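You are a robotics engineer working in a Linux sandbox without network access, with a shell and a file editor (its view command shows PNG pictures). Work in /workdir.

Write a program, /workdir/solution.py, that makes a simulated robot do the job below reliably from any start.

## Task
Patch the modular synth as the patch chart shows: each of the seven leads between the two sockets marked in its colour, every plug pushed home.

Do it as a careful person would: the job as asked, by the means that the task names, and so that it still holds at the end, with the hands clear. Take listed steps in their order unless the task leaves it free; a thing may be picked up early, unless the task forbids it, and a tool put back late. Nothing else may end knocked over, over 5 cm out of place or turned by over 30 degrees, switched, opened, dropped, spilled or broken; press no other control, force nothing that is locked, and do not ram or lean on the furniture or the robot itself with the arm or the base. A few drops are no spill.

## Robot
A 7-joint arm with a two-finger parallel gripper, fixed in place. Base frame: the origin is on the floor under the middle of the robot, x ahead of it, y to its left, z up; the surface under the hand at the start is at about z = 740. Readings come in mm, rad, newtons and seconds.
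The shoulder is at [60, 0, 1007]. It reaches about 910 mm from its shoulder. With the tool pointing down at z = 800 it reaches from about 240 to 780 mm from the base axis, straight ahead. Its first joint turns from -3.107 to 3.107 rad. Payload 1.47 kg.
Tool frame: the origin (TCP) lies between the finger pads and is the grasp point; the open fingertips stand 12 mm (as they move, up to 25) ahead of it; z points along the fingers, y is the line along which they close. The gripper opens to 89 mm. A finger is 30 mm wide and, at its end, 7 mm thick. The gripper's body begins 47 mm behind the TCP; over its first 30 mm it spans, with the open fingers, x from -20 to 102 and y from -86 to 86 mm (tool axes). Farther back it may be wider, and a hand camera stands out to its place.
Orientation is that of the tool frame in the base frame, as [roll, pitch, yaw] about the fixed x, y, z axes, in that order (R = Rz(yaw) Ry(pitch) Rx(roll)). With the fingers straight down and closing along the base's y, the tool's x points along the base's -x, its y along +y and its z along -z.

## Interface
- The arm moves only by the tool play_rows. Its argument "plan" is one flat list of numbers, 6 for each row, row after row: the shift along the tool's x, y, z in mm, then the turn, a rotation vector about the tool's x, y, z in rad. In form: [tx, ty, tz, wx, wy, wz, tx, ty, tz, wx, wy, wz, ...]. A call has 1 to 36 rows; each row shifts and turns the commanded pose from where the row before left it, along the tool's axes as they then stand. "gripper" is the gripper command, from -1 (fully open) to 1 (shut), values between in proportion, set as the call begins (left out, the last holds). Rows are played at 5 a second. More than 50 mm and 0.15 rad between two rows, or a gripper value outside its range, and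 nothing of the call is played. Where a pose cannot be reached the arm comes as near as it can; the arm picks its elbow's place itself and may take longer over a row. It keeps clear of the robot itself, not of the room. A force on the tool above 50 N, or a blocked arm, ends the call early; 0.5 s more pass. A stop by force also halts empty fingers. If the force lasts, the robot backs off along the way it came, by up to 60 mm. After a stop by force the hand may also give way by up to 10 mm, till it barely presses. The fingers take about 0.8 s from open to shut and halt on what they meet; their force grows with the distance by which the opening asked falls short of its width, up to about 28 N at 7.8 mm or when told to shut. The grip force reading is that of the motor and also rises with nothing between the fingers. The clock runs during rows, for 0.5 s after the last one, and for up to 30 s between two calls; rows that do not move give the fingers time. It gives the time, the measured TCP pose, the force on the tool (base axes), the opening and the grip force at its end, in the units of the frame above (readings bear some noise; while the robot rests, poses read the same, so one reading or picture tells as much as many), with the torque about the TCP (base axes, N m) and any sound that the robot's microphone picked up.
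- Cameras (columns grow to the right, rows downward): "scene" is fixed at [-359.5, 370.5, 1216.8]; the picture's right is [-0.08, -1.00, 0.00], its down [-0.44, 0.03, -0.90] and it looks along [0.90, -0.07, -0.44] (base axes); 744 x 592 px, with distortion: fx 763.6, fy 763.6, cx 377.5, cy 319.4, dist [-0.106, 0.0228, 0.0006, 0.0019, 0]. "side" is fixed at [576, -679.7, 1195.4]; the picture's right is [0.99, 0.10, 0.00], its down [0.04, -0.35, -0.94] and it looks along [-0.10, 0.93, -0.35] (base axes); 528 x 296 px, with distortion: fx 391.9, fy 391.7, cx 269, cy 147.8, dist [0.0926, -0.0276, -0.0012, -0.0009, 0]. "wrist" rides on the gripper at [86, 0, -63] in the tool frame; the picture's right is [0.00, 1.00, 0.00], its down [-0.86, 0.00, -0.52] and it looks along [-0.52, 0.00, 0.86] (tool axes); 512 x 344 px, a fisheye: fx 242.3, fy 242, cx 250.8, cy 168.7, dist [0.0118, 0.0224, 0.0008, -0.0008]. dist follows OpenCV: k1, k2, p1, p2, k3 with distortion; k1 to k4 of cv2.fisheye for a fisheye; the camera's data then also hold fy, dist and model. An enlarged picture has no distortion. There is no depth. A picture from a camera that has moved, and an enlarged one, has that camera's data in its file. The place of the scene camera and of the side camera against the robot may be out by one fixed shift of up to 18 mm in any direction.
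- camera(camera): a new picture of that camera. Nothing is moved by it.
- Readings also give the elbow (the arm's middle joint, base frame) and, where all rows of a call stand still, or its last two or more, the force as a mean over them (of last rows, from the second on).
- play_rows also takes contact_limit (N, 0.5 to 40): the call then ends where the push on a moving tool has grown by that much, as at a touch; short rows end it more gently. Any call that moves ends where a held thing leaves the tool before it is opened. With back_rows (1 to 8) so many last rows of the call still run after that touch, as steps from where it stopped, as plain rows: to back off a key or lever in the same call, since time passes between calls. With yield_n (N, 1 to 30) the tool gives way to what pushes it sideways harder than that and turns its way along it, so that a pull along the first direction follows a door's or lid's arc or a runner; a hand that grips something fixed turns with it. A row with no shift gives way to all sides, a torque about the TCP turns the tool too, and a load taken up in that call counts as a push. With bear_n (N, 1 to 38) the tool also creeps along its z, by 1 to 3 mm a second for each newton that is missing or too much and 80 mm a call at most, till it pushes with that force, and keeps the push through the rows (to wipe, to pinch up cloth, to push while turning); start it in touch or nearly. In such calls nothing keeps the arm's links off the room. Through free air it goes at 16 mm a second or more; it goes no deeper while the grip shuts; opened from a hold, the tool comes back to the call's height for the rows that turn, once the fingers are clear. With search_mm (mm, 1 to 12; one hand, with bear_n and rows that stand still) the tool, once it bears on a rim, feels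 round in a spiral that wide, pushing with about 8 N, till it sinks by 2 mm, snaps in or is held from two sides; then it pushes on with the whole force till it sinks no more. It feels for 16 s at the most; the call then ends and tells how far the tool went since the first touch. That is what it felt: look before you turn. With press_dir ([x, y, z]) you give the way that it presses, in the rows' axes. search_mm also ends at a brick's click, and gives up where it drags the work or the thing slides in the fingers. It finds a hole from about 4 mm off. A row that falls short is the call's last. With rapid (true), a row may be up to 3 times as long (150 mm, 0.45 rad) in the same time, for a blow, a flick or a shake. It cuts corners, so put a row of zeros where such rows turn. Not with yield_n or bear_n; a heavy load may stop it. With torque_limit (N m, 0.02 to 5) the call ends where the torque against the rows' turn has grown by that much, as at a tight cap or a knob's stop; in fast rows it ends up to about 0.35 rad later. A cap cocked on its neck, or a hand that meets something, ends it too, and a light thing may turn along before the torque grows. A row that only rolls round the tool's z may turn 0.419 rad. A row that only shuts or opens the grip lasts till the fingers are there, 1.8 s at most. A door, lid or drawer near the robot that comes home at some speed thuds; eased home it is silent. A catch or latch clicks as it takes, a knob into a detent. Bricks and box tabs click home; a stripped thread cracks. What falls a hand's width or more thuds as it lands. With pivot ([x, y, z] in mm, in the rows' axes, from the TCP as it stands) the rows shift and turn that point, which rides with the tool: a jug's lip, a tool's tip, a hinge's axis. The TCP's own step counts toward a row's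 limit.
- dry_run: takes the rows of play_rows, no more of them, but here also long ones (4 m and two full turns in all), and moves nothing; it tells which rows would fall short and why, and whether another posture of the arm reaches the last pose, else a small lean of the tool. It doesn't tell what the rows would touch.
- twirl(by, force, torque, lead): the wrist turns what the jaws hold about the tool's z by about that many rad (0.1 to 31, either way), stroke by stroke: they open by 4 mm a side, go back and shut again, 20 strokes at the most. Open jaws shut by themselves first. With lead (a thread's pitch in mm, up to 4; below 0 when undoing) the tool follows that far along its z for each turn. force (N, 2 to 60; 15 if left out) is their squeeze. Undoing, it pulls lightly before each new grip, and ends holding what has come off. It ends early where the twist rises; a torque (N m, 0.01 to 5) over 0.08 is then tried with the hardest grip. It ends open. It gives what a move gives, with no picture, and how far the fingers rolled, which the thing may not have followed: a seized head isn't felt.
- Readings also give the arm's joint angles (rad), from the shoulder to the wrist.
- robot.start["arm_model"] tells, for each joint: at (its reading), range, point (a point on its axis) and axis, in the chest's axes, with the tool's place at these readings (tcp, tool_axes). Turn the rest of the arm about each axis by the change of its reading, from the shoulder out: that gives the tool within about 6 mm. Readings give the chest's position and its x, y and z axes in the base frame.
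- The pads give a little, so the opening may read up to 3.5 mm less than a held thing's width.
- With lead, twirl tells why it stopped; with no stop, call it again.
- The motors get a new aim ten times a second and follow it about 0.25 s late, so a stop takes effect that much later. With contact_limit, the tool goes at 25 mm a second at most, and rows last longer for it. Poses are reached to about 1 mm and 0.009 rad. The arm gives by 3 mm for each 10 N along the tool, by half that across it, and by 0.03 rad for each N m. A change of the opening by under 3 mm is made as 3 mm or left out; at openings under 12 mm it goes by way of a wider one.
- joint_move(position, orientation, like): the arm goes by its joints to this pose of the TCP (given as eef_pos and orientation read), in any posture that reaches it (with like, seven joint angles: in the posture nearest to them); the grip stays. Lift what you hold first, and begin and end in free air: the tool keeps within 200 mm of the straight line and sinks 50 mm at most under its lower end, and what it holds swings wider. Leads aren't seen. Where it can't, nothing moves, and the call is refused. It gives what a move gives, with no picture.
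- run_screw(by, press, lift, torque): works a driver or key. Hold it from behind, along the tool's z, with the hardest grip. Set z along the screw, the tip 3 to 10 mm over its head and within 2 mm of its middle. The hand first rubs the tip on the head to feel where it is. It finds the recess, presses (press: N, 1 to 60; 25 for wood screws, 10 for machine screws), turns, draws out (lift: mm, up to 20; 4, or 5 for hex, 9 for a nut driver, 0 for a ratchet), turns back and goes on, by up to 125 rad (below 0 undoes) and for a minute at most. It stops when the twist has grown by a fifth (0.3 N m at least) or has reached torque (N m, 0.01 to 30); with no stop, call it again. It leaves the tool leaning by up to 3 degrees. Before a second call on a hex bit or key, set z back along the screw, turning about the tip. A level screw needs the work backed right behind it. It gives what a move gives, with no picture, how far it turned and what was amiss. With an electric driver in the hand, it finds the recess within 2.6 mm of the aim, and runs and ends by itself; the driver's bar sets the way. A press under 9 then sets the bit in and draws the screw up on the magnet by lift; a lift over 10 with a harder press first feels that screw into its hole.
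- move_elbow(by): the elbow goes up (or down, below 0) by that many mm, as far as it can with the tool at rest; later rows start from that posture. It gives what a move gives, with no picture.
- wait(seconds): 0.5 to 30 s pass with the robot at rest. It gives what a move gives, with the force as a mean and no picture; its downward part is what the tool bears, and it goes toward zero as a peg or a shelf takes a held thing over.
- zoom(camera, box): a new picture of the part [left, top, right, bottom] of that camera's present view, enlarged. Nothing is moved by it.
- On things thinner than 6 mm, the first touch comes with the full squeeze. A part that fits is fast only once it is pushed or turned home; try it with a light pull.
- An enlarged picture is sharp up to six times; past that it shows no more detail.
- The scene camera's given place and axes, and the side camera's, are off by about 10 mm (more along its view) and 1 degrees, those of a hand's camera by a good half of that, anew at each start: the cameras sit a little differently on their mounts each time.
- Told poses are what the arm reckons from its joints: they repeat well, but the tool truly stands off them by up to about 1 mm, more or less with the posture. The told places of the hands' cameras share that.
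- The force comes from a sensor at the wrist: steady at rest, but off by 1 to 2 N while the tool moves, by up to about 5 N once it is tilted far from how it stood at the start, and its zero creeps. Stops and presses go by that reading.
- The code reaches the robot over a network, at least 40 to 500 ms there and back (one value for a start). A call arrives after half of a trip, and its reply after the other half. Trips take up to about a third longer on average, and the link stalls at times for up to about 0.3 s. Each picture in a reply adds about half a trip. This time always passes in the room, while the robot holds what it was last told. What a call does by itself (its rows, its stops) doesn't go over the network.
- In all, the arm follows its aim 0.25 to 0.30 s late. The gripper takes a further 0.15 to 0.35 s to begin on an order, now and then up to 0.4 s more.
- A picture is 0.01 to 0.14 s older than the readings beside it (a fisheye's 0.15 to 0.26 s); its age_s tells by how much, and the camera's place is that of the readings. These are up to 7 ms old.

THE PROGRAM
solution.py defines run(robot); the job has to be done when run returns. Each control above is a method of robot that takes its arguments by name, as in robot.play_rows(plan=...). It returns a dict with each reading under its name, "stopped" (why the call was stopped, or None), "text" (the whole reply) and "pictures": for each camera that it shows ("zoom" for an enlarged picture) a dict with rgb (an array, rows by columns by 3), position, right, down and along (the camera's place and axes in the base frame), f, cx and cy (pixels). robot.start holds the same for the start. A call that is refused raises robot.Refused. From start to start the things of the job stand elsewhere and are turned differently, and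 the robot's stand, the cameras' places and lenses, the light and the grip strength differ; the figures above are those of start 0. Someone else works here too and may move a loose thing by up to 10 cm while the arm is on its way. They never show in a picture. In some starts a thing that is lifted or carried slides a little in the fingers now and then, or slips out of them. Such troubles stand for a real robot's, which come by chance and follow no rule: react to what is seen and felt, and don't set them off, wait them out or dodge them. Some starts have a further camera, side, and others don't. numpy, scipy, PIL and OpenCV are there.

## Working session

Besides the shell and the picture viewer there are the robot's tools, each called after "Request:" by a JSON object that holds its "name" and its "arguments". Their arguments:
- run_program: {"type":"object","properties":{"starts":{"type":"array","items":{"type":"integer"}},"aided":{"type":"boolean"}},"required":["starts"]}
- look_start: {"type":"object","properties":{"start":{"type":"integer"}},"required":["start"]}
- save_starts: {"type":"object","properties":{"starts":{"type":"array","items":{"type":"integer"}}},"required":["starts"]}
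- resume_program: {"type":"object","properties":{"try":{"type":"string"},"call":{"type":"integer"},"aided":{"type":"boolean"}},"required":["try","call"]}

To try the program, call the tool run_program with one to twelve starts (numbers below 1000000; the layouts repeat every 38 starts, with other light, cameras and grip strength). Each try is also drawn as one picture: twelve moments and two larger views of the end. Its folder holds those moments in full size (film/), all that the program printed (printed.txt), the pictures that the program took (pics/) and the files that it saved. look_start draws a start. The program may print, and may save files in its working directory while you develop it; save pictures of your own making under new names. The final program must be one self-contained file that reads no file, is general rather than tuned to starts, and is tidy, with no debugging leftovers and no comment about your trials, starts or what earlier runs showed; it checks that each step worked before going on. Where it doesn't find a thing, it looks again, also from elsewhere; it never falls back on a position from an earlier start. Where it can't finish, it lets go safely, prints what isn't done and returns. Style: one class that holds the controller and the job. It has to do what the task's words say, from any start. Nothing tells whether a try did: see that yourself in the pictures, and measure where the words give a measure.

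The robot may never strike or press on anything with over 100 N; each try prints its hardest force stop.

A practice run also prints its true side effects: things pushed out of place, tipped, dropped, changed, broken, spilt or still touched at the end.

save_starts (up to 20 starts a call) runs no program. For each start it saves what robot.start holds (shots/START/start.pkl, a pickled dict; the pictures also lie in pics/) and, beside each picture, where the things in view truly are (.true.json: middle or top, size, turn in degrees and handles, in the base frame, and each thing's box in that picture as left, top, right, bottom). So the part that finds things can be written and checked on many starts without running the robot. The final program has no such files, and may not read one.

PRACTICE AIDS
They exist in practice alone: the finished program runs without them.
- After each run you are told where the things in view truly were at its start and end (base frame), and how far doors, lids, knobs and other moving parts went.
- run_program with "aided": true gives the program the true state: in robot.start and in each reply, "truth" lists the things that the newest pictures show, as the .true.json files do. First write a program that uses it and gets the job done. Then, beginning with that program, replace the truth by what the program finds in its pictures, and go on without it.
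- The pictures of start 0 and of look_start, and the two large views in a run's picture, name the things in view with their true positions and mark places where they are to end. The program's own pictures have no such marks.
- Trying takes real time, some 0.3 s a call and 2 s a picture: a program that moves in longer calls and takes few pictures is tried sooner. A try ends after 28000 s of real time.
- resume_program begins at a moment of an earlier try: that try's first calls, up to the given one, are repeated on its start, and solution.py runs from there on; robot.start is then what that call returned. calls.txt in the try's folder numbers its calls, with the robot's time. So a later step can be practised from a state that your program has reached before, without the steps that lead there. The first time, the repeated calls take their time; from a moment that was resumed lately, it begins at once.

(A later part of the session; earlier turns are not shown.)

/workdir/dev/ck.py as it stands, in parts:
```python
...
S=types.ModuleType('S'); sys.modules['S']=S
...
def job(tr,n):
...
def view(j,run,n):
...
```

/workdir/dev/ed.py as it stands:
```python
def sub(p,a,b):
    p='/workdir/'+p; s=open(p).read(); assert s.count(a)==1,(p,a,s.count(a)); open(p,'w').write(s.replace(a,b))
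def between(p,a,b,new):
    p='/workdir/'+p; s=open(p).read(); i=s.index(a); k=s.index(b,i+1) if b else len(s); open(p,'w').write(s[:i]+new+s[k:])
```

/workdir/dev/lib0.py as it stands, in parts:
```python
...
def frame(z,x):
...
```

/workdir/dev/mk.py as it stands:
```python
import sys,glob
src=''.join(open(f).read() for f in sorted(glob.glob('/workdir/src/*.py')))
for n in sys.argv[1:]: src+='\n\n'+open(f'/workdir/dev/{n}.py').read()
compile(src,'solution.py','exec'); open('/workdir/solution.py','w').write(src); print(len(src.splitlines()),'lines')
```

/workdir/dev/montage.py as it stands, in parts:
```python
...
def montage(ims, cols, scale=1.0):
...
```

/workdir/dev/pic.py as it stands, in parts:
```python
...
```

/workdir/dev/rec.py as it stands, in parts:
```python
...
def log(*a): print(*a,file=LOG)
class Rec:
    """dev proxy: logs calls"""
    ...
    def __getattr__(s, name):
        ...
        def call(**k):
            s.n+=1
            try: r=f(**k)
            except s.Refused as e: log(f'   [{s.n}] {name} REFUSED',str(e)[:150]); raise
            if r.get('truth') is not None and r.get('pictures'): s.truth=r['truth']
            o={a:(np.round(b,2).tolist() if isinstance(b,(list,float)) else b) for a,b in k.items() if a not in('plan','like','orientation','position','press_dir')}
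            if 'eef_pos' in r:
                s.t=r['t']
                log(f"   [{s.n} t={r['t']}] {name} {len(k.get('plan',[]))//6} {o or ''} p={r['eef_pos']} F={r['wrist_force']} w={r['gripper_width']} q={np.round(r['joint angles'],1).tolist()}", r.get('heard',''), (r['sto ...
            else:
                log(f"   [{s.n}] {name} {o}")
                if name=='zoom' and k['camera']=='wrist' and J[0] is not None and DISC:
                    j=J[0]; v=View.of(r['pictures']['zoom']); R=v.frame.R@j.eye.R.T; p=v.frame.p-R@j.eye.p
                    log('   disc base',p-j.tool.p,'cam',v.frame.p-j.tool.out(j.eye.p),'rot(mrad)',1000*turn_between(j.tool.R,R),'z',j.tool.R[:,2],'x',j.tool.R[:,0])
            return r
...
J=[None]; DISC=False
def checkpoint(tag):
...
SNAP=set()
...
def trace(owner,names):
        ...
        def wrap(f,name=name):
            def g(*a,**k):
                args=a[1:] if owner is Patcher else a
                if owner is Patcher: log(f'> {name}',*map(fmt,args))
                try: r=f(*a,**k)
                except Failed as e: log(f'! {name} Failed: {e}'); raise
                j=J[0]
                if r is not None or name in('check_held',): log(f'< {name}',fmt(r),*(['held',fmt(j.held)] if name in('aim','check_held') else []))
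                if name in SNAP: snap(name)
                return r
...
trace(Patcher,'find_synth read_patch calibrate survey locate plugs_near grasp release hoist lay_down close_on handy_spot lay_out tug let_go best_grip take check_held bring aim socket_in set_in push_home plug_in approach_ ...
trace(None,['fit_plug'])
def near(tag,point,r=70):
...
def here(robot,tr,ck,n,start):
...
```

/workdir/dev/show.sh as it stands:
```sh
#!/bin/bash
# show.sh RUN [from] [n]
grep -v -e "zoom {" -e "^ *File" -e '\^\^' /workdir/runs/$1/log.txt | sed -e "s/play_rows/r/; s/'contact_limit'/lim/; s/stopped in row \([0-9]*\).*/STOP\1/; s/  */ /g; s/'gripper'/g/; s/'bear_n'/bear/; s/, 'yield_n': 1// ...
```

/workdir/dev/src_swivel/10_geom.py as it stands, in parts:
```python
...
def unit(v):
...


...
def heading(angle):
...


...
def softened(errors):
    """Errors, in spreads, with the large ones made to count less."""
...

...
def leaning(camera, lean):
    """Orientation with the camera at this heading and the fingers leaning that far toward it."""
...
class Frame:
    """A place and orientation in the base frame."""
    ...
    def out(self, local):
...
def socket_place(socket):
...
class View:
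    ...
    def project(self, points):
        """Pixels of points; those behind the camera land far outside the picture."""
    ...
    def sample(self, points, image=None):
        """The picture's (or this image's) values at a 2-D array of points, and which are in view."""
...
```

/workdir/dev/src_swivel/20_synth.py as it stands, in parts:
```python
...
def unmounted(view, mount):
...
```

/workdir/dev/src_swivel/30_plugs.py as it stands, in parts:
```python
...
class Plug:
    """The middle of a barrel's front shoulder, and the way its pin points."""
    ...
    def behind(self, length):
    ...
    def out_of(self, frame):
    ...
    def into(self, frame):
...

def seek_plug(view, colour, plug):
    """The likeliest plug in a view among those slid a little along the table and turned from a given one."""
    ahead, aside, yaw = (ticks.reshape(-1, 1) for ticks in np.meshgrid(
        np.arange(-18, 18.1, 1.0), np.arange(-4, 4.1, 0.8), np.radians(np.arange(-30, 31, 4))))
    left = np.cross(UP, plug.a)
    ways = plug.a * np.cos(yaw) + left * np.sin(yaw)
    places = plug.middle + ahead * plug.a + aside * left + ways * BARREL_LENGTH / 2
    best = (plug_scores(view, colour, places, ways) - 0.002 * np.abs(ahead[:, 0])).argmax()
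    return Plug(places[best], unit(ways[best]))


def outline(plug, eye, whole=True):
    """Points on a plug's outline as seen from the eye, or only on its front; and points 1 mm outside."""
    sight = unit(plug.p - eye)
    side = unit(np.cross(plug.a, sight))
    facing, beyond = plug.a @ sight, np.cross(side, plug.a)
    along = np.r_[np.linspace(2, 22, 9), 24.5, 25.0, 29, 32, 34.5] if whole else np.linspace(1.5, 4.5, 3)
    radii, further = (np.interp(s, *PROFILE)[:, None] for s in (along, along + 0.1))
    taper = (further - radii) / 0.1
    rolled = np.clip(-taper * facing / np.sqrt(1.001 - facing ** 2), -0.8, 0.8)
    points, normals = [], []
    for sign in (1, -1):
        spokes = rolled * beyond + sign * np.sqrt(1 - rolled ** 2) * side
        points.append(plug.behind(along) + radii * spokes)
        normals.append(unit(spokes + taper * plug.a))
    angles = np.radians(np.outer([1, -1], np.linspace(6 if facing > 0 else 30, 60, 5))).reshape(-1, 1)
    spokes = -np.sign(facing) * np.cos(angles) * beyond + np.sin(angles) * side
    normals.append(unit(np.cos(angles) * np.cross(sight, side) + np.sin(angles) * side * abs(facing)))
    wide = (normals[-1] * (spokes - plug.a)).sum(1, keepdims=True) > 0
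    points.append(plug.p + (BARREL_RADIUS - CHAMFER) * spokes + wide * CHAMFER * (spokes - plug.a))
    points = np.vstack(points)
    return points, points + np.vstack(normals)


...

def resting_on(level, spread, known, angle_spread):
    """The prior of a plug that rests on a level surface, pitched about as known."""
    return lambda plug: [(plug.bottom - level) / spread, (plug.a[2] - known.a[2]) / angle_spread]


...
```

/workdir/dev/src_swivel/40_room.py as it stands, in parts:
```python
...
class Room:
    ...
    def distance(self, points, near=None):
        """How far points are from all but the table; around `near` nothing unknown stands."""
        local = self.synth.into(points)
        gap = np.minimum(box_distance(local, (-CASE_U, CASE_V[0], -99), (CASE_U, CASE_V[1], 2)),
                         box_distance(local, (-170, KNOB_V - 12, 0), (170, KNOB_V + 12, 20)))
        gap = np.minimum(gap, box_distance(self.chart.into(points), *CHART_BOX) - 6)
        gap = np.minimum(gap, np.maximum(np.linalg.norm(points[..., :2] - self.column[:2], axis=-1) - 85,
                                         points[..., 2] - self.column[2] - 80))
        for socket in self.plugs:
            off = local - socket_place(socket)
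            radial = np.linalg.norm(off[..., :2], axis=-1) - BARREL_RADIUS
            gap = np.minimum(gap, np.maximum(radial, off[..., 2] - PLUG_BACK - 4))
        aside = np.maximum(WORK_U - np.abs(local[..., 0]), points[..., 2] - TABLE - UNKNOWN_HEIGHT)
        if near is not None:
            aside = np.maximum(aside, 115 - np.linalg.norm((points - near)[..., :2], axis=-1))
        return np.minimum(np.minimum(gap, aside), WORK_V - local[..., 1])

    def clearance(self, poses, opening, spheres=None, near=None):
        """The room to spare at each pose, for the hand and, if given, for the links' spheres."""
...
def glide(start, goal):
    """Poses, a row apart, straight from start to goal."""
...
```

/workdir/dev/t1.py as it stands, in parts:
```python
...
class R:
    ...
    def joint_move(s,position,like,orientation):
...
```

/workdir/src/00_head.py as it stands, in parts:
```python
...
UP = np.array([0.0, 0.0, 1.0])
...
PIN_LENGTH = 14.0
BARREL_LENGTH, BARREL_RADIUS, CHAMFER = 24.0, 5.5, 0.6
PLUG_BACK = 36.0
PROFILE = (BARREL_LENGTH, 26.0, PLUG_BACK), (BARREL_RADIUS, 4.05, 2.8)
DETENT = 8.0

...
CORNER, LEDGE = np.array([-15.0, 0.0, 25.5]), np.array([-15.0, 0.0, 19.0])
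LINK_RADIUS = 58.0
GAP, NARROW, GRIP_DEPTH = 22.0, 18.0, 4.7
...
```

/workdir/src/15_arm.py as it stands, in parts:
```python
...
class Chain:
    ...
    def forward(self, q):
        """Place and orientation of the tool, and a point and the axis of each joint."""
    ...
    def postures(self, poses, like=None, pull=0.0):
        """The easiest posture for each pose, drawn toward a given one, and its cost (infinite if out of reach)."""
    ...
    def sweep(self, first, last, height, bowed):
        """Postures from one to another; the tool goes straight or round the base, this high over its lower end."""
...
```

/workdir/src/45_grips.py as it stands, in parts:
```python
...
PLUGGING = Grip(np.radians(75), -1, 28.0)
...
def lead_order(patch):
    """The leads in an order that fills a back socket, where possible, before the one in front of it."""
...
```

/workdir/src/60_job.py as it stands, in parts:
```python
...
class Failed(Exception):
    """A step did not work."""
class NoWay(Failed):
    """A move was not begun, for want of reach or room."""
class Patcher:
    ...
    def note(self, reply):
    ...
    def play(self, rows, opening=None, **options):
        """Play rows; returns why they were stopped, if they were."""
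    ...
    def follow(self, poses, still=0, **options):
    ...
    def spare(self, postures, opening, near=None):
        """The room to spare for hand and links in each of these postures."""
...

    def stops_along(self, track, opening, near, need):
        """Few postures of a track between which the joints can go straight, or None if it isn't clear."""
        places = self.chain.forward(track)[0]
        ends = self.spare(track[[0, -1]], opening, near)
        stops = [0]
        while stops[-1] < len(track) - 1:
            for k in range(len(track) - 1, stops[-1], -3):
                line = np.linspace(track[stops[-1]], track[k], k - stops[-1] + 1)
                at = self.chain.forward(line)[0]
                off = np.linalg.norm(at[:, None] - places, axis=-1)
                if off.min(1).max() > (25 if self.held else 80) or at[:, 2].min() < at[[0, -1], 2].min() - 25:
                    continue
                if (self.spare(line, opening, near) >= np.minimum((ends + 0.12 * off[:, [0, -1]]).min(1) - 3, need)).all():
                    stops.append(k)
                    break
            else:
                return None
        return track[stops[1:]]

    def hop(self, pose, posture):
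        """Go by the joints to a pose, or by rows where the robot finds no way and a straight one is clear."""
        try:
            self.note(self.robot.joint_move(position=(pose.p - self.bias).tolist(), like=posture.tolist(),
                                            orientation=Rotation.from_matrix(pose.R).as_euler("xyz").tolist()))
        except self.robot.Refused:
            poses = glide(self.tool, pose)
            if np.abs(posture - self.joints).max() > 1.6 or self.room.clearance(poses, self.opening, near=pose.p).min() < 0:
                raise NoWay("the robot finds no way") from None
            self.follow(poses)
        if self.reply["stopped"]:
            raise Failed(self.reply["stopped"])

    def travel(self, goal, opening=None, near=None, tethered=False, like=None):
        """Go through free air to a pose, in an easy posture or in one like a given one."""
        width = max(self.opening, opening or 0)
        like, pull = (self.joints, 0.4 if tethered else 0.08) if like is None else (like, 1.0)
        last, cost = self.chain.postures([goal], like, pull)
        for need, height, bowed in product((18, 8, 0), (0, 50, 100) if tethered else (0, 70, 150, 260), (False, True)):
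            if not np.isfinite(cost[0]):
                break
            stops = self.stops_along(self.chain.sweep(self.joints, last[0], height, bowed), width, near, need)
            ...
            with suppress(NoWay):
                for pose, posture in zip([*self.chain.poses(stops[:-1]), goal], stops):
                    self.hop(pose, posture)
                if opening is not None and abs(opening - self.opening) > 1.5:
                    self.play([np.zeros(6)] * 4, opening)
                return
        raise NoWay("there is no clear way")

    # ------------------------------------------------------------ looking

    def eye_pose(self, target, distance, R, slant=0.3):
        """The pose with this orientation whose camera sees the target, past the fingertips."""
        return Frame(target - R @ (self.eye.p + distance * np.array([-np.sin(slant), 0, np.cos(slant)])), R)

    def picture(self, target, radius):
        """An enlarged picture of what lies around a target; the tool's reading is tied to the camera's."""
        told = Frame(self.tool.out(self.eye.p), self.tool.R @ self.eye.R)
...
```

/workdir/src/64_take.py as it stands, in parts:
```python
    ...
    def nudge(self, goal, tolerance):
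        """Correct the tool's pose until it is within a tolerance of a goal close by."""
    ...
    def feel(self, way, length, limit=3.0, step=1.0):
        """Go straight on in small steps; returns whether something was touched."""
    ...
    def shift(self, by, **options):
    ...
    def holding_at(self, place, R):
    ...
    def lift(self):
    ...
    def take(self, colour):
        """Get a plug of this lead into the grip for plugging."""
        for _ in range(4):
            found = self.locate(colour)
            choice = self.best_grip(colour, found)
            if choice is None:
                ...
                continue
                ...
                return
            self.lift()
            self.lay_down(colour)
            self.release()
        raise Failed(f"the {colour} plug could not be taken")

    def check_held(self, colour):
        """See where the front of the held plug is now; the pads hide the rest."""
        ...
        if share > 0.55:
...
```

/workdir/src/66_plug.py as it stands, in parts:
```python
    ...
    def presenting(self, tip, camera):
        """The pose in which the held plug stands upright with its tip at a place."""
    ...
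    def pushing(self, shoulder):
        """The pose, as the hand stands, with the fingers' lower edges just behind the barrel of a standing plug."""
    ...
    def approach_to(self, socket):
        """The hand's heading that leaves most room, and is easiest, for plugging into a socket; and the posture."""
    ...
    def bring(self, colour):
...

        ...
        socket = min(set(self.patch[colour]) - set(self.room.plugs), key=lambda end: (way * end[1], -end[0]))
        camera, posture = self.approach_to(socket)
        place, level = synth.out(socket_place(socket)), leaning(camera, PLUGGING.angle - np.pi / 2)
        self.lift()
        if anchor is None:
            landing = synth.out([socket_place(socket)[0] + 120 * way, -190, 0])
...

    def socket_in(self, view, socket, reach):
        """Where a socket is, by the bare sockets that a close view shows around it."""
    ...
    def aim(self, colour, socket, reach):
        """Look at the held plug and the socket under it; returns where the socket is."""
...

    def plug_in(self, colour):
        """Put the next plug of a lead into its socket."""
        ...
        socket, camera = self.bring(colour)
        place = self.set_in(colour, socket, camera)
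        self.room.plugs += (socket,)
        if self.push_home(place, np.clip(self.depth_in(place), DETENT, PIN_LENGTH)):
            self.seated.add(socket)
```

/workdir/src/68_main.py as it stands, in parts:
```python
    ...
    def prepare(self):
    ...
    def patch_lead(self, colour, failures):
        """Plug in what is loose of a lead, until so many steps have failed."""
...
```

```bash
cd /workdir; Q=1 dev/show.sh 028_start8 1 400 | tail -32 | cut -c1-150 | head -14; cd dev; python3 - <<'E'
from ck import *
j=job('028_start8',32)
j.held=S.Plug(np.array([-13.02,0,28.96]),S.unit([-.95,0,.3]))
place=j.room.synth.out(S.socket_place((1,0)))
for h in (0,20,40,60,80,110):
    g=j.presenting(place+S.UP*h,0.35)
    q,c=j.chain.postures([g],np.array([-1,.84,.35,2.78,-.9,-1.29,-.53]),1.0); print(h,q,c,j.spare(q,10), j.chain.forward(q)[2][0,5])
print(j.chain.points[0])
E
```

```text
> lay_out [ 281.69 -145.26 793.3 ] [490.51 -24.08 793.3 ] [[ 0.91 0.35 -0.24]
 [ 0.34 -0.94 -0.09]
 [-0.26 0. -0.97]]
> hoist
 [77 t=102.3] joint_move 0 p=[326.7 -192.1 1021.8] F=[-0.9 0.5 -0.3] w=10.5 q=[-0.5 -0.5 -0.0 2.3 -0.1 1.3 -2.2] 
 [78 t=103.3] joint_move 0 p=[325.9 -193.8 1110.4] F=[0.1 0.4 -0.4] w=10.5 q=[-0.6 -0.5 -0.0 2.1 -0.0 1.5 -2.3] 
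 [79 t=105.9] joint_move 0 p=[290.0 -141.4 1109.0] F=[-0.9 0.3 -0.3] w=10.5 q=[-0.4 -0.5 0.0 2.1 -0.2 1.8 -0.8] 
 [80 t=107.1] joint_move 0 p=[310.8 -129.2 999.1] F=[-1.2 0.2 -0.2] w=10.5 q=[-0.4 -0.5 0.1 2.4 -0.1 1.4 -0.7] 
 [81 t=108.3] joint_move 0 p=[394.2 -80.8 923.8] F=[-1.2 0.4 -0.1] w=10.5 q=[-0.2 -0.2 0.0 2.3 -0.1 1.2 -0.4] 
 [83 t=110.2] joint_move 0 p=[439.0 -22.0 912.5] F=[-1.0 0.3 0.2] w=10.5 q=[-0.1 -0.0 0.1 2.2 -0.1 1.2 -0.3] 
! bring Failed: there is no clear way
! plug_in Failed: there is no clear way
> let_go purple
> lay_down purple
0 [[-0.99  0.81  0.35  2.79 -0.89 -1.29 -0.51]] [0.21] [11.15] [215.64 -84.64 839.74]
20 [[-0.95  0.71  0.32  2.82 -0.89 -1.3  -0.43]] [0.35] [31.15] [216.81 -90.47 856.88]
40 [[-0.89  0.6   0.28  2.84 -0.9  -1.3  -0.33]] [0.51] [42.84] [218.39 -97.2  874.27]
60 [[-0.82  0.49  0.21  2.86 -0.91 -1.3  -0.22]] [0.68] [42.05] [ 220.4  -104.63  892.19]
80 [[-0.73  0.38  0.11  2.87 -0.94 -1.29 -0.12]] [0.88] [26.66] [ 222.79 -112.4   910.85]
110 [[-0.56  0.23 -0.08  2.88 -0.99 -1.26  0.04]] [1.2] [24.45] [ 226.73 -123.59  940.4 ]
[  60.    0. 1007.]
```

```bash
cd /workdir/dev; python3 - <<'E'
from ck import *
j=job('028_start8',32)
j.held=S.Plug(np.array([-13.02,0,28.96]),S.unit([-.95,0,.3]))
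place=j.room.synth.out(S.socket_place((1,0)))
lv=j.holding_at(place-60*j.room.synth.R[:,1]+S.UP*95,S.leaning(.35,-np.radians(15)))
q0,c=j.chain.postures([lv],np.array([-0.1,0,0.1,2.2,-.1,1.2,-.3]),1.0)
g=j.presenting(place+S.UP*60,0.35)
q,c=j.chain.postures([g],np.array([-1,.84,.35,2.78,-.9,-1.29,-.53]),1.0)
tr=j.chain.sweep(q0[0],q[0],0,False)
p,R,pts,_=j.chain.forward(tr)
sp=j.spare(tr,10)
for k in range(0,49,4): print(tr[k],p[k],pts[k,5],R[k,:,2],sp[k].round())
for need in (18,8,0): print(j.stops_along(tr,10,None,need))
E
grep -n -i refus ../runs/028_start8/log.txt
```

```text
[-0.01 -0.04  0.    2.23 -0.1   1.21 -0.31] [438.1  -21.65 912.37] [ 424.56   -1.91 1169.5 ] [-0.24 -0.09 -0.97] 84.0
[-0.04 -0.11  0.05  2.31 -0.14  1.09 -0.3 ] [440.55 -22.51 910.42] [ 402.11    5.17 1164.28] [-0.15 -0.14 -0.98] 82.0
[-0.08 -0.19  0.1   2.42 -0.2   0.95 -0.3 ] [443.08 -23.39 908.42] [ 375.19   11.22 1155.16] [-0.03 -0.18 -0.98] 77.0
[-0.11 -0.27  0.15  2.54 -0.27  0.78 -0.29] [445.6  -24.28 906.41] [ 345.22   14.16 1141.22] [ 0.11 -0.22 -0.97] 69.0
[-0.16 -0.35  0.19  2.67 -0.35  0.58 -0.28] [448.13 -25.16 904.41] [ 313.68   11.38 1121.84] [ 0.26 -0.24 -0.93] 51.0
[-0.23 -0.41  0.21  2.81 -0.45  0.32 -0.27] [450.65 -26.04 902.41] [ 281.13   -1.32 1095.64] [ 0.42 -0.23 -0.88] 21.0
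[-0.33 -0.42  0.19  2.92 -0.56 -0.   -0.27] [453.18 -26.93 900.4 ] [ 253.87  -25.2  1064.59] [ 0.57 -0.15 -0.81] -0.0
[-0.46 -0.32  0.17  2.98 -0.67 -0.34 -0.26] [455.7  -27.81 898.4 ] [ 236.64  -52.62 1032.87] [ 0.68 -0.04 -0.73] -4.0
[-0.57 -0.16  0.15  2.99 -0.75 -0.62 -0.25] [458.23 -28.7  896.39] [ 227.52  -75.52 1002.56] [ 0.75  0.08 -0.65] -7.0
[-0.67  0.01  0.16  2.97 -0.81 -0.85 -0.25] [460.75 -29.58 894.39] [223.   -91.68 973.8 ] [ 0.8   0.17 -0.57] -15.0
[-0.74  0.19  0.17  2.94 -0.86 -1.03 -0.24] [463.28 -30.47 892.38] [ 220.6  -101.73  944.52] [ 0.84  0.25 -0.48] 9.0
[-0.79  0.35  0.19  2.9  -0.89 -1.18 -0.23] [465.8  -31.35 890.38] [ 219.87 -105.63  916.66] [ 0.87  0.3  -0.39] 19.0
[-0.82  0.49  0.21  2.86 -0.91 -1.3  -0.22] [468.25 -32.21 888.43] [ 220.4  -104.63  892.19] [ 0.9   0.33 -0.3 ] 42.0
None
None
None
43:   [26] joint_move REFUSED it found no way there; nothing moved
```

```bash
cd /workdir; sed -n 128,133p runs/028_start0/calls.txt | cut -c1-420; grep -c "joint_move" runs/02[5-8]*/log.txt | tr '\n' ' '; grep -h -B1 "joint_move REFUSED" runs/02[5-8]*/log.txt | grep -v "^--" | sed -e 's/F=.*q=/q=/' | cut -c1-130 | head -50
```

```text
128 208.3 s joint_move
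129 211.2 s joint_move
130 214.4 s play_rows
131 219.5 s joint_move
132 220.9 s play_rows
133 221.2 s zoom
runs/025_start0/log.txt:20 runs/025_start1/log.txt:8 runs/025_start5/log.txt:13 runs/025_start8/log.txt:13 runs/026_start0/log.txt:25 runs/026_start1/log.txt:32 runs/026_start5/log.txt:30 runs/026_start8/log.txt:31 runs/027_start0/log.txt:31 runs/027_start1/log.txt:37 runs/027_start5/log.txt:42 runs/027_start8/log.txt:63 runs/028_start0/log.txt:41 runs/028_start8/log.txt:35    [73 t=119.8] joint_move 0  p=[375.7, 346.8, 893.7] q=[1.6, -0.1, -0.8, 2.6, -0.7, 0.1, -2.5]   
   [74] joint_move REFUSED it found no way there; nothing moved
   [25] zoom {'camera': 'wrist', 'box': [95, 5, 396, 216]}
   [26] joint_move REFUSED it found no way there; nothing moved
> survey [[0,-120],[-290,-10],[290,-10]]
   [105] joint_move REFUSED it found no way there; nothing moved
   [74 t=119.3] joint_move 0  p=[390.7, -263.7, 845.0] q=[0.1, 0.2, -0.5, 2.9, 0.4, -0.7, 0.9]   
   [75] joint_move REFUSED it found no way there; nothing moved
   [25] zoom {'camera': 'wrist', 'box': [96, 5, 397, 216]}
   [26] joint_move REFUSED it found no way there; nothing moved
   [129] zoom {'camera': 'wrist', 'box': [130, 30, 360, 191]}
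   [130] joint_move REFUSED it found no way there; nothing moved
   [131] joint_move REFUSED it found no way there; nothing moved
   [132] joint_move REFUSED it found no way there; nothing moved
   [133] joint_move REFUSED it found no way there; nothing moved
   [134] joint_move REFUSED it found no way there; nothing moved
   [135] joint_move REFUSED it found no way there; nothing moved
   [136] joint_move REFUSED it found no way there; nothing moved
   [137] joint_move REFUSED it found no way there; nothing moved
   [138] joint_move REFUSED it found no way there; nothing moved
   [139] joint_move REFUSED it found no way there; nothing moved
   [140] joint_move REFUSED it found no way there; nothing moved
   [141] joint_move REFUSED it found no way there; nothing moved
   [142] joint_move REFUSED it found no way there; nothing moved
   [143] joint_move REFUSED it found no way there; nothing moved
   [144] joint_move REFUSED it found no way there; nothing moved
   [145] joint_move REFUSED it found no way there; nothing moved
   [146] joint_move REFUSED it found no way there; nothing moved
   [147] joint_move REFUSED it found no way there; nothing moved
   [148] joint_move REFUSED it found no way there; nothing moved
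   [149] joint_move REFUSED it found no way there; nothing moved
   [150] joint_move REFUSED it found no way there; nothing moved
   [151] joint_move REFUSED it found no way there; nothing moved
   [152] joint_move REFUSED it found no way there; nothing moved
   [153] joint_move REFUSED it found no way there; nothing moved
   [129 t=211.2] joint_move 0  p=[501.2, 198.3, 901.1] q=[0.5, -0.1, -0.1, 2.5, -0.4, 0.3, -0.2]   
   [130] joint_move REFUSED it found no way there; nothing moved
   [25] zoom {'camera': 'wrist', 'box': [95, 5, 397, 216]}
   [26] joint_move REFUSED it found no way there; nothing moved
```

```bash
cd /workdir; cat > dev/e9.py <<'E'
def run(robot):
    j=here(robot,'028_start0',34,128,0)
    j.held=Plug(np.array([-13.26,0,28.21]),unit([-.97,0,.26]))
    place=j.room.synth.out(socket_place((1,5)))+UP*110
    def go(lean,cam):
        goal=j.holding_at(place,leaning(cam,np.radians(lean)))
        q,c=j.chain.postures([goal],j.joints,1.0)
        try:
            j.note(j.robot.joint_move(position=goal.p.tolist(),orientation=Rotation.from_matrix(goal.R).as_euler('xyz').tolist(),like=q[0].tolist())); print(lean,'ok',q[0].round(1),j.joints.round(1))
        except robot.Refused as e: print(lean,'REF',q[0].round(1))
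    for lean in range(10,76,6): go(lean,0.85)
    for lean in range(64,-16,-20): go(lean,0.85)
    for lean in range(0,76,15):
        j.follow(glide(j.tool,j.holding_at(place,leaning(0.85,np.radians(lean))))); print(lean,'rows',j.joints.round(1),j.reply['t'])
E
python3 dev/mk.py rec e9
```

```text
1712 lines
```

Request:
{"name": "resume_program", "arguments": {"try": "028_start0", "call": 128}}

```text
start 0: the program ran to its end; ended at 240 s after 22 calls; force stops 0; side effects: mod purple lead b is still touched; picture: runs/029_start0/film.png
truly, at the start (base frame, mm): red patch lead middle [283.0, 505.0, 742.0]; red patch plug middle [331.0, 419.0, 745.0], turned -135.0 degrees; red patch plug middle [364.0, 448.0, 745.0], turned -135.0 degrees; yellow patch lead middle [489.0, -21.0, 742.0]; yellow patch plug middle [442.0, 67.0, 745.0], turned -162.0 degrees; yellow patch plug middle [485.0, 79.0, 745.0], turned -162.0 degrees; purple patch lead middle [802.0, -9.0, 742.0]; purple patch plug middle [735.0, 65.0, 745.0], turned -148.0 degrees; purple patch plug middle [773.0, 86.0, 745.0], turned -147.0 degrees; blue patch lead middle [153.0, 332.0, 742.0]; blue patch plug middle [233.0, 273.0, 745.0], turned -111.0 degrees; blue patch plug middle [250.0, 314.0, 745.0], turned -111.0 degrees; green patch lead middle [442.0, 588.0, 742.0]; green patch plug middle [495.0, 503.0, 745.0], turned -132.0 degrees; green patch plug middle [526.0, 534.0, 745.0], turned -132.0 degrees; orange patch lead middle [719.0, -47.0, 742.0]
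truly, at the end (base frame, mm): red patch lead middle [283.0, 505.0, 742.0]; red patch plug middle [331.0, 419.0, 745.0], turned -135.0 degrees; red patch plug middle [364.0, 448.0, 745.0], turned -135.0 degrees; yellow patch lead middle [491.0, -21.0, 743.0]; yellow patch plug middle [442.0, 67.0, 745.0], turned -165.0 degrees; yellow patch plug middle [486.0, 78.0, 746.0], turned 19.0 degrees; purple patch lead middle [470.0, 316.0, 914.0]; purple patch plug middle [395.0, 344.0, 803.0], turned 58.0 degrees; purple patch plug middle [527.0, 228.0, 903.0], turned -126.0 degrees; blue patch lead middle [153.0, 332.0, 742.0]; blue patch plug middle [233.0, 273.0, 745.0], turned -111.0 degrees; blue patch plug middle [250.0, 314.0, 745.0], turned -111.0 degrees; green patch lead middle [442.0, 588.0, 742.0]; green patch plug middle [495.0, 503.0, 745.0], turned -132.0 degrees; green patch plug middle [526.0, 534.0, 745.0], turned -132.0 degrees; orange patch lead middle [719.0, -47.0, 742.0]
10 ok [ 0.4  0.1  0.   2.1  0.1  0.8 -0.5] [ 0.5  0.1 -0.   2.1  0.1  0.8 -0.5]
16 ok [ 0.4  0.   0.   2.2  0.2  0.7 -0.6] [ 0.5  0.  -0.   2.2  0.2  0.7 -0.6]
22 ok [ 0.4 -0.  -0.   2.3  0.3  0.5 -0.7] [ 0.4 -0.  -0.   2.3  0.3  0.5 -0.7]
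28 ok [ 0.4 -0.  -0.   2.4  0.5  0.4 -0.9] [ 0.5 -0.  -0.   2.4  0.5  0.4 -0.9]
34 ok [ 0.5 -0.1 -0.1  2.4  0.8  0.3 -1.1] [ 0.5 -0.1 -0.   2.4  0.8  0.3 -1.1]
40 ok [ 0.5 -0.1 -0.1  2.4  1.2  0.3 -1.5] [ 0.5 -0.1 -0.1  2.4  1.2  0.3 -1.5]
46 ok [ 0.5 -0.1 -0.   2.4  1.6  0.3 -1.9] [ 0.5 -0.1 -0.1  2.4  1.6  0.3 -1.8]
52 ok [ 0.4 -0.1 -0.   2.5  1.9  0.4 -2.2] [ 0.5 -0.1 -0.1  2.5  1.9  0.4 -2.2]
58 ok [ 0.4 -0.1  0.   2.5  2.1  0.5 -2.4] [ 0.5 -0.1 -0.1  2.5  2.1  0.5 -2.4]
64 ok [ 0.2 -0.1  0.1  2.5  2.2  0.6 -2.6] [ 0.2 -0.1  0.1  2.5  2.2  0.6 -2.6]
70 ok [ 0.1 -0.   0.1  2.6  2.3  0.8 -2.7] [ 0.2 -0.   0.1  2.6  2.3  0.8 -2.7]
64 ok [ 0.2 -0.1  0.1  2.5  2.2  0.6 -2.6] [ 0.2 -0.1  0.1  2.5  2.2  0.6 -2.6]
44 ok [ 0.5 -0.1 -0.   2.4  1.4  0.3 -1.7] [ 0.3 -0.1  0.2  2.4  1.5  0.3 -1.7]
24 ok [ 0.4 -0.  -0.   2.3  0.4  0.5 -0.7] [ 0.2 -0.   0.2  2.3  0.4  0.5 -0.7]
4 ok [ 0.4  0.2  0.   2.   0.   0.9 -0.4] [ 0.4  0.2  0.   2.   0.   0.9 -0.4]
0 rows [ 0.4  0.2  0.   1.9 -0.   1.  -0.4] 233.6
15 rows [ 0.4  0.   0.   2.2  0.2  0.7 -0.5] 234.8
30 rows [ 0.4 -0.   0.   2.4  0.6  0.4 -1. ] 236.2
45 rows [ 0.5 -0.1 -0.   2.4  1.5  0.3 -1.8] 237.4
60 rows [ 0.4 -0.1 -0.1  2.5  2.1  0.5 -2.5] 238.7
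75 rows [ 0.3 -0.  -0.1  2.6  2.3  0.9 -2.7] 239.9
```

```bash
cd /workdir/dev; python3 - <<'E'
from ed import *
sub('src/30_plugs.py','''def resting_on(''','''def fit_rims(view, plug, spreads):
    """A held plug, seen from behind, by its three rims; and how plainly these show (from about 0.5 on, well).

    `spreads` tell how well its place along its axis, its place across it and its pitch were known.
    """
    side = unit(np.cross(plug.a, view.frame.p - plug.p))
    near = np.cross(side, plug.a)
    shifts, asides = np.arange(-8, 8.01, 0.08), np.arange(-1.5, 1.51, 0.15)
    image = cv2.GaussianBlur(np.sqrt(view.rgb.astype(np.float32) + 4), (0, 0), 1.3)
    stations, profiles, places = np.array([CHAMFER, BARREL_LENGTH, PLUG_BACK]), [], []
    for along, radius, arc in zip(stations, np.interp(stations, *PROFILE), (1.0, 1.1, 1.5)):
        angles = np.linspace(-arc, arc, 17)[:, None]
        spokes = np.cos(angles) * near + np.sin(angles) * side
        middles = plug.behind(along) + shifts[:, None, None] * near + asides[:, None] * side
        inner, outer = (view.sample(middles.reshape(-1, 1, 3) + (radius + step) * spokes, image)[0]
                        for step in (-0.22, 0.22))
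        contrast = np.linalg.norm(outer - inner, axis=-1).reshape(len(shifts), len(asides), -1)
        strength = np.log1p(contrast / 0.25).mean(-1)
        profiles.append(strength.max(1) - np.median(strength))
        places.append(middles[np.arange(len(shifts)), strength.argmax(1)])
    front, back = np.indices((len(shifts),) * 2)
    rear = np.round(front + (back - front) * (stations[1] - stations[0]) / (stations[2] - stations[0])).astype(int)
    pitch = (shifts[back] - shifts[front]) / PLUG_BACK
    rear_profile = ndimage.maximum_filter1d(profiles[1], 3)
    plain = np.cbrt(np.maximum(0.03, [profiles[0][front], rear_profile[rear], profiles[2][back]]).prod(0))
    best = (plain / (1 + (pitch / 0.3) ** 2 + (shifts[rear] / 7) ** 2)).argmax()
    picks = front.flat[best], rear.flat[best], back.flat[best]
    seen = [view.project(places[k][pick - 1 + profiles[k][max(pick - 1, 0):pick + 2].argmax()])
            for k, pick in enumerate(picks)]
    scale = np.linalg.norm(plug.p - view.frame.p) / view.focal[0]

    def plug_of(x):
        a = unit(plug.a + x[2] * spreads[2] * near + x[4] * 0.02 * side)
        return Plug(plug.behind(17) + x[0] * spreads[0] * plug.a + x[1] * spreads[1] * near + x[3] * 0.6 * side + 17 * a, a)

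    x = optimize.least_squares(lambda x: np.r_[
        softened((view.project(plug_of(x).behind(stations)) - seen).ravel() * scale / 0.08), x], np.zeros(5)).x
    return plug_of(x), plain.flat[best]


def resting_on(''')
E
cat > t6.py <<'E'
from ck import *
from montage import montage
import pic
def tool_of(j,v):
    u=S.unmounted(v,j.mount); R=u.frame.R@j.eye.R.T; return S.Frame(u.frame.p-R@j.eye.p,R)
def draw(v,plug,col,im):
    side=S.unit(np.cross(plug.a,v.frame.p-plug.p)); near=np.cross(side,plug.a)
    for s,r in ((.6,5.5),(24,5.5),(36,2.8),(-14,0.2)):
        an=np.linspace(-1.5,1.5,9)[:,None]
        for p in v.project(plug.behind(s)+r*(np.cos(an)*near+np.sin(an)*side)): cv2.circle(im,(int(round(p[0])),int(round(p[1]))),1,col,-1)
if __name__=='__main__':
    j=job('028_start0',34); ims=[]
    for n,held in ((113,0),(116,0),(165,1),(168,1),(112,0),(167,1)):
        h=[S.Plug(np.array([-13.57,0,26.35]),S.unit([-.95,0,.3])),S.Plug(np.array([-13.26,0,28.21]),S.unit([-.97,0,.26]))][held]
        v=view(j,'028_start0',n); t=tool_of(j,v); g=h.out_of(t)
        p,c=S.fit_rims(v,g,(1.5,0.7,0.08)); f=p.into(t); print(n,f.p,f.a,np.degrees(np.arccos(f.a[2])).round(1),f.tip,round(c,2))
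        im=v.rgb[...,::-1].copy(); im=(255*(im/255.)**.6).astype(np.uint8); draw(v,g,(0,0,255),im); draw(v,p,(0,255,0),im); ims.append(im[:400,130:390].copy())
    cv2.imwrite('out/m.jpg',montage(ims,6,1))
E
python3 t6.py
```

```text
113 [-13.74   0.61  26.76] [-0.95  0.    0.32] 71.2 [-26.99   0.65  31.29] 1.75
116 [-13.66   0.59  26.67] [-0.95 -0.    0.32] 71.1 [-26.91   0.57  31.2 ] 1.84
165 [-13.52   1.09  31.  ] [-0.9   0.03  0.43] 64.8 [-26.18   1.47  36.96] 1.64
168 [-13.67   1.09  30.95] [-0.91  0.03  0.42] 64.9 [-26.35   1.48  36.89] 1.73
112 [-13.57   0.58  26.79] [-0.94 -0.    0.33] 70.8 [-26.79   0.56  31.38] 1.4
167 [-13.57   1.27  30.96] [-0.9   0.03  0.42] 64.9 [-26.24   1.71  36.9 ] 1.17
```

View /workdir/dev/out/m.jpg

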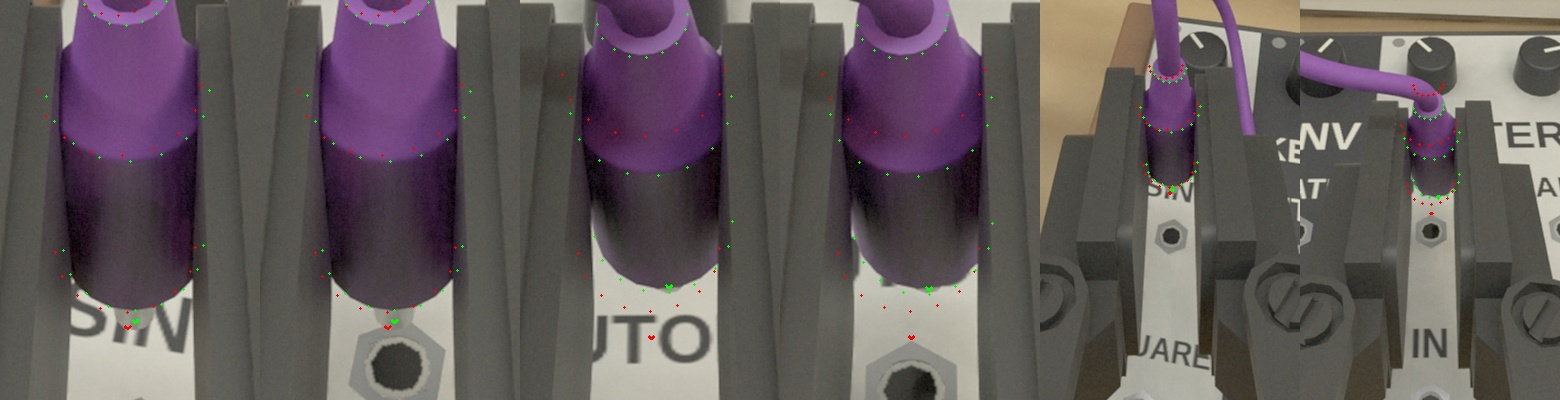

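```bash
cd /workdir/dev; python3 - <<'E'
from ed import *
sub('src/30_plugs.py','(1.0, 1.1, 1.5)','(0.9, 0.9, 1.5)')
sub('src/30_plugs.py','(-0.22, 0.22)','(-0.15, 0.15)')
sub('src/30_plugs.py','contrast / 0.25','contrast / 0.2')
sub('src/30_plugs.py','x[3] * 0.6 * side','x[3] * 0.3 * side')
sub('src/30_plugs.py','''    x = optimize.least_squares(lambda x: np.r_[
        softened((view.project(plug_of(x).behind(stations)) - seen).ravel() * scale / 0.08), x], np.zeros(5)).x
''','''    x = optimize.least_squares(lambda x: np.r_[
        ((view.project(plug_of(x).behind(stations)) - seen) * scale / [0.3, 0.08]).ravel(), x], np.zeros(5)).x
''')
between('src/30_plugs.py','def seek_plug','def outline','')
sub('src/40_room.py',"- self.column[:2], axis=-1) - 85,","- self.column[:2], axis=-1) - 55,")
sub('src/40_room.py',"self.column[2] - 80))","self.column[2] - 55))")
sub('src/00_head.py','LINK_RADIUS = 58.0','LINK_RADIUS = 52.0')
sub('src/00_head.py','DETENT = 8.0','\n# How far under the top of a socket\'s nut a pin\'s tip meets the panel, and the socket\'s spring.\nRIM_DEPTH, DETENT = 1.8, 8.5')
between('src/60_job.py','    def stops_along','    # ------------------------------------------------------------ looking','''    def stops_along(self, track, opening, near, need):
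        """Few places on a track between which the joints can go straight, or None if it isn't clear."""
        places = self.chain.forward(track)[0]
        ends = self.spare(track[[0, -1]], opening, near)
        stops = [0]
        while stops[-1] < len(track) - 1:
            for k in range(len(track) - 1, stops[-1], -3):
                line = np.linspace(track[stops[-1]], track[k], k - stops[-1] + 1)
                at = self.chain.forward(line)[0]
                off = np.linalg.norm(at[:, None] - places, axis=-1)
                if off.min(1).max() > (25 if self.held else 80) or at[:, 2].min() < at[[0, -1], 2].min() - 25:
                    continue
                if (self.spare(line, opening, near) >= np.minimum((ends + 0.12 * off[:, [0, -1]]).min(1) - 3, need)).all():
                    stops.append(k)
                    break
            else:
                return None
        return stops[1:]

    def hop(self, pose, posture):
        """Go by the joints to a pose; returns whether the robot found a way."""
        try:
            self.note(self.robot.joint_move(position=(pose.p - self.bias).tolist(), like=posture.tolist(),
                                            orientation=Rotation.from_matrix(pose.R).as_euler("xyz").tolist()))
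        except self.robot.Refused:
            return False
        if self.reply["stopped"]:
            raise Failed(self.reply["stopped"])
        return True

    def go_along(self, track, stops, goal):
        """Hop from stop to stop, or to places beside them; where the robot finds no way, go straight by rows."""
        poses = self.chain.poses(track[:-1]) + [goal]
        for stop in stops:
            beside = [k for k in stop + np.array([0, 2, -2, 4, -4]) if 0 < k < stops[-1]]
            if not any(self.hop(poses[k], track[k]) for k in (beside if stop < stops[-1] else [stop])):
                line = glide(self.tool, poses[stop])
                if (np.abs(track[stop] - self.joints).max() > 1.6
                        or self.room.clearance(line, self.opening, near=goal.p).min() < 0):
                    return False
                if self.follow(line):
                    raise Failed(self.reply["stopped"])
        return True

    def travel(self, goal, opening=None, near=None, tethered=False, like=None):
        """Go through free air to a pose, in an easy posture or in one like a given one."""
        width = max(self.opening, opening or 0)
        like, pull = (self.joints, 0.4 if tethered else 0.08) if like is None else (like, 1.0)
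        last, cost = self.chain.postures([goal], like, pull)
        refusals = 0
        for need, height, bowed in product((18, 8, 0), (0, 50, 100) if tethered else (0, 70, 150, 260), (False, True)):
            if not np.isfinite(cost[0]) or refusals > 2:
                break
            track = self.chain.sweep(self.joints, last[0], height, bowed)
            stops = self.stops_along(track, width, near, need)
            if stops and self.go_along(track, stops, goal):
                if opening is not None and abs(opening - self.opening) > 1.5:
                    self.play([np.zeros(6)] * 4, opening)
                return
            refusals += bool(stops)
        raise NoWay("there is no clear way")

''')
between('src/64_take.py','    def check_held',None,'''    def check_held(self, spreads):
        """See how the held plug sits in the fingers now; returns whether it was seen."""
        guess = self.held.out_of(self.tool)
        plug, plain = fit_rims(self.picture(guess.behind(8), 22), guess, spreads)
        if plain > 0.5:
            self.held = plug.into(self.tool)
        return plain > 0.5
''')
between('src/66_plug.py','    def aim','    def plug_in','''    def aim(self, socket, reach):
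        """Look at the held plug and the socket under it; returns where the socket is."""
        place, found = self.socket_in(self.picture(self.room.synth.out(socket_place(socket)), 55), socket, reach)
        self.check_held((1.5, 0.7, 0.08))
        return place

    def depth_in(self, place):
        return place[2] - self.tool.out(self.held.tip)[2]

    def set_in(self, colour, socket, camera):
        """Set the held plug into a socket down to the detent, pecking where the hole is likeliest."""
        place = self.aim(socket, 15)
        self.nudge(self.presenting(place + UP * 9, camera), 2.0)
        place = self.aim(socket, 5)
        along, across = np.meshgrid(np.arange(-5, 5.1, 0.25), np.arange(-3, 3.1, 0.25))
        holes = place + along[..., None] * heading(camera) + across[..., None] * heading(camera + np.pi / 2)
        prior = (1 + (along / 1.3) ** 2 + (across / 1.0) ** 2) ** -2
        belief = prior.copy()
        for _ in range(10):
            best = np.unravel_index(cv2.GaussianBlur(belief, (0, 0), 2.5).argmax(), belief.shape)
            self.nudge(self.presenting(holes[best] + UP * 2.5, camera), 0.4)
            self.feel(-UP, 8)
            self.feel(-UP, DETENT + 6 - self.depth_in(place), 10)
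            self.check_held((0.7, 0.7, 0.05))
            if self.depth_in(place) > DETENT - 3:
                return place
            sight = unit(self.held.tip - self.eye.p)
            slide = np.clip(self.depth_in(place) - RIM_DEPTH, -4, 4) / (self.tool.R @ sight)[2]
            self.held = Plug(self.held.p + slide * sight, self.held.a)
            missed = np.linalg.norm((holes - self.tool.out(self.held.tip))[..., :2], axis=-1)
            belief *= 1 - 0.9 * np.exp(-missed ** 4)
            self.shift(UP * 5)
        raise Failed(f"the {colour} plug did not find its socket")

    def push_home(self, place, depth):
        """Take a standing plug behind its barrel and push until it is down; returns whether it is."""
        self.held = None
        self.play([np.zeros(6)] * 3, opening=NARROW)
        self.nudge(self.pushing(place + UP * (PIN_LENGTH - depth)), 0.8)
        self.play([np.zeros(6)] * 2, opening=0)
        if not 4.5 < self.opening < 9:
            raise Failed("the plug did not stay in its socket")
        rock = np.r_[unit(self.tool.R[:, 2] * [1, 1, 0]) @ self.tool.R, 0, 0, 0]
        for force, rocks in ((14, 0), (22, 0), (30, 0), (38, 0), (38, 1)):
            rows = np.outer([1, 1, -1, -1, -1, -1, 1, 1] if rocks else [0] * 6, 1.3 * rock)
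            self.play(rows, bear_n=force, yield_n=6, press_dir=(-UP @ self.tool.R).tolist())
            home = self.tool.out(LEDGE)[2] < place[2] + BARREL_LENGTH + 2
            if home:
                break
        home = home and 5 < self.opening < 8.5
        self.shift(UP * 0.2 * max(0, self.force[2]))
        self.play([np.zeros(6)] * 3, opening=NARROW)
        self.shift(UP * 8 - 30 * self.tool.R[:, 2])
        return home

''')
between('src/66_plug.py','        place = self.set_in(colour, socket, camera)',None,'''        place = self.set_in(colour, socket, camera)
        home = self.push_home(place, np.clip(self.depth_in(place), DETENT, PIN_LENGTH))
        self.room.plugs += (socket,)
        if home:
            self.seated.add(socket)
''')
sub('src/66_plug.py','''        self.lift()
        if anchor is None:''','''        self.lift()
        self.check_held((2.0, 1.0, 0.12))
        camera, posture = self.approach_to(socket)
        place, level = synth.out(socket_place(socket)), leaning(camera, PLUGGING.angle - np.pi / 2)
        if anchor is None:''')
sub('src/66_plug.py','''        camera, posture = self.approach_to(socket)
        place, level = synth.out(socket_place(socket)), leaning(camera, PLUGGING.angle - np.pi / 2)
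        self.lift()
''','''        self.lift()
''')
sub('dev/rec.py',"trace(None,['fit_plug'])","trace(None,['fit_plug','fit_rims'])")
sub('dev/rec.py',"in('aim','check_held')","in('check_held',)")
sub('dev/rec.py',"log(f'   [{s.n}] {name} REFUSED',str(e)[:150]); raise","log(f'   [{s.n}] {name} REFUSED',str(e)[:30],np.round(k.get('like',0),1)); s.n-=1; raise")
E
cat > e6.py <<'E'
def run(robot):
    j=Patcher(Rec(robot)); J[0]=j; J.append(robot.start)
    SNAP.update('grasp bring push_home tug let_go'.split())
    try:
        j.prepare(); checkpoint('prepared')
        for colour in lead_order(j.patch):
            j.patch_lead(colour,2); print(colour,[int(s in j.seated) for s in j.patch[colour]],round(j.robot.t),end='; '); checkpoint(colour)
            if not set(j.patch[colour])<=set(j.room.plugs): break
    except Exception as e: print(repr(e)); log(traceback.format_exc())
E
python3 t6.py; cd ..; python3 dev/mk.py rec e6
```

```text
113 [-13.72   0.41  26.75] [-0.95  0.    0.32] 71.1 [-26.97   0.41  31.27] 1.9
116 [-13.64   0.42  26.65] [-0.95 -0.    0.32] 71.1 [-26.89   0.37  31.18] 2.01
165 [-13.5    0.7   30.96] [-0.9   0.01  0.43] 64.7 [-26.16   0.9   36.93] 1.8
168 [-13.59   0.87  30.85] [-0.91  0.02  0.42] 65.0 [-26.27   1.17  36.77] 1.9
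112 [-13.55   0.41  26.77] [-0.94 -0.    0.33] 70.8 [-26.78   0.36  31.37] 1.47
167 [-13.64   0.84  30.93] [-0.91  0.02  0.42] 65.0 [-26.33   1.08  36.84] 1.22
1756 lines
```

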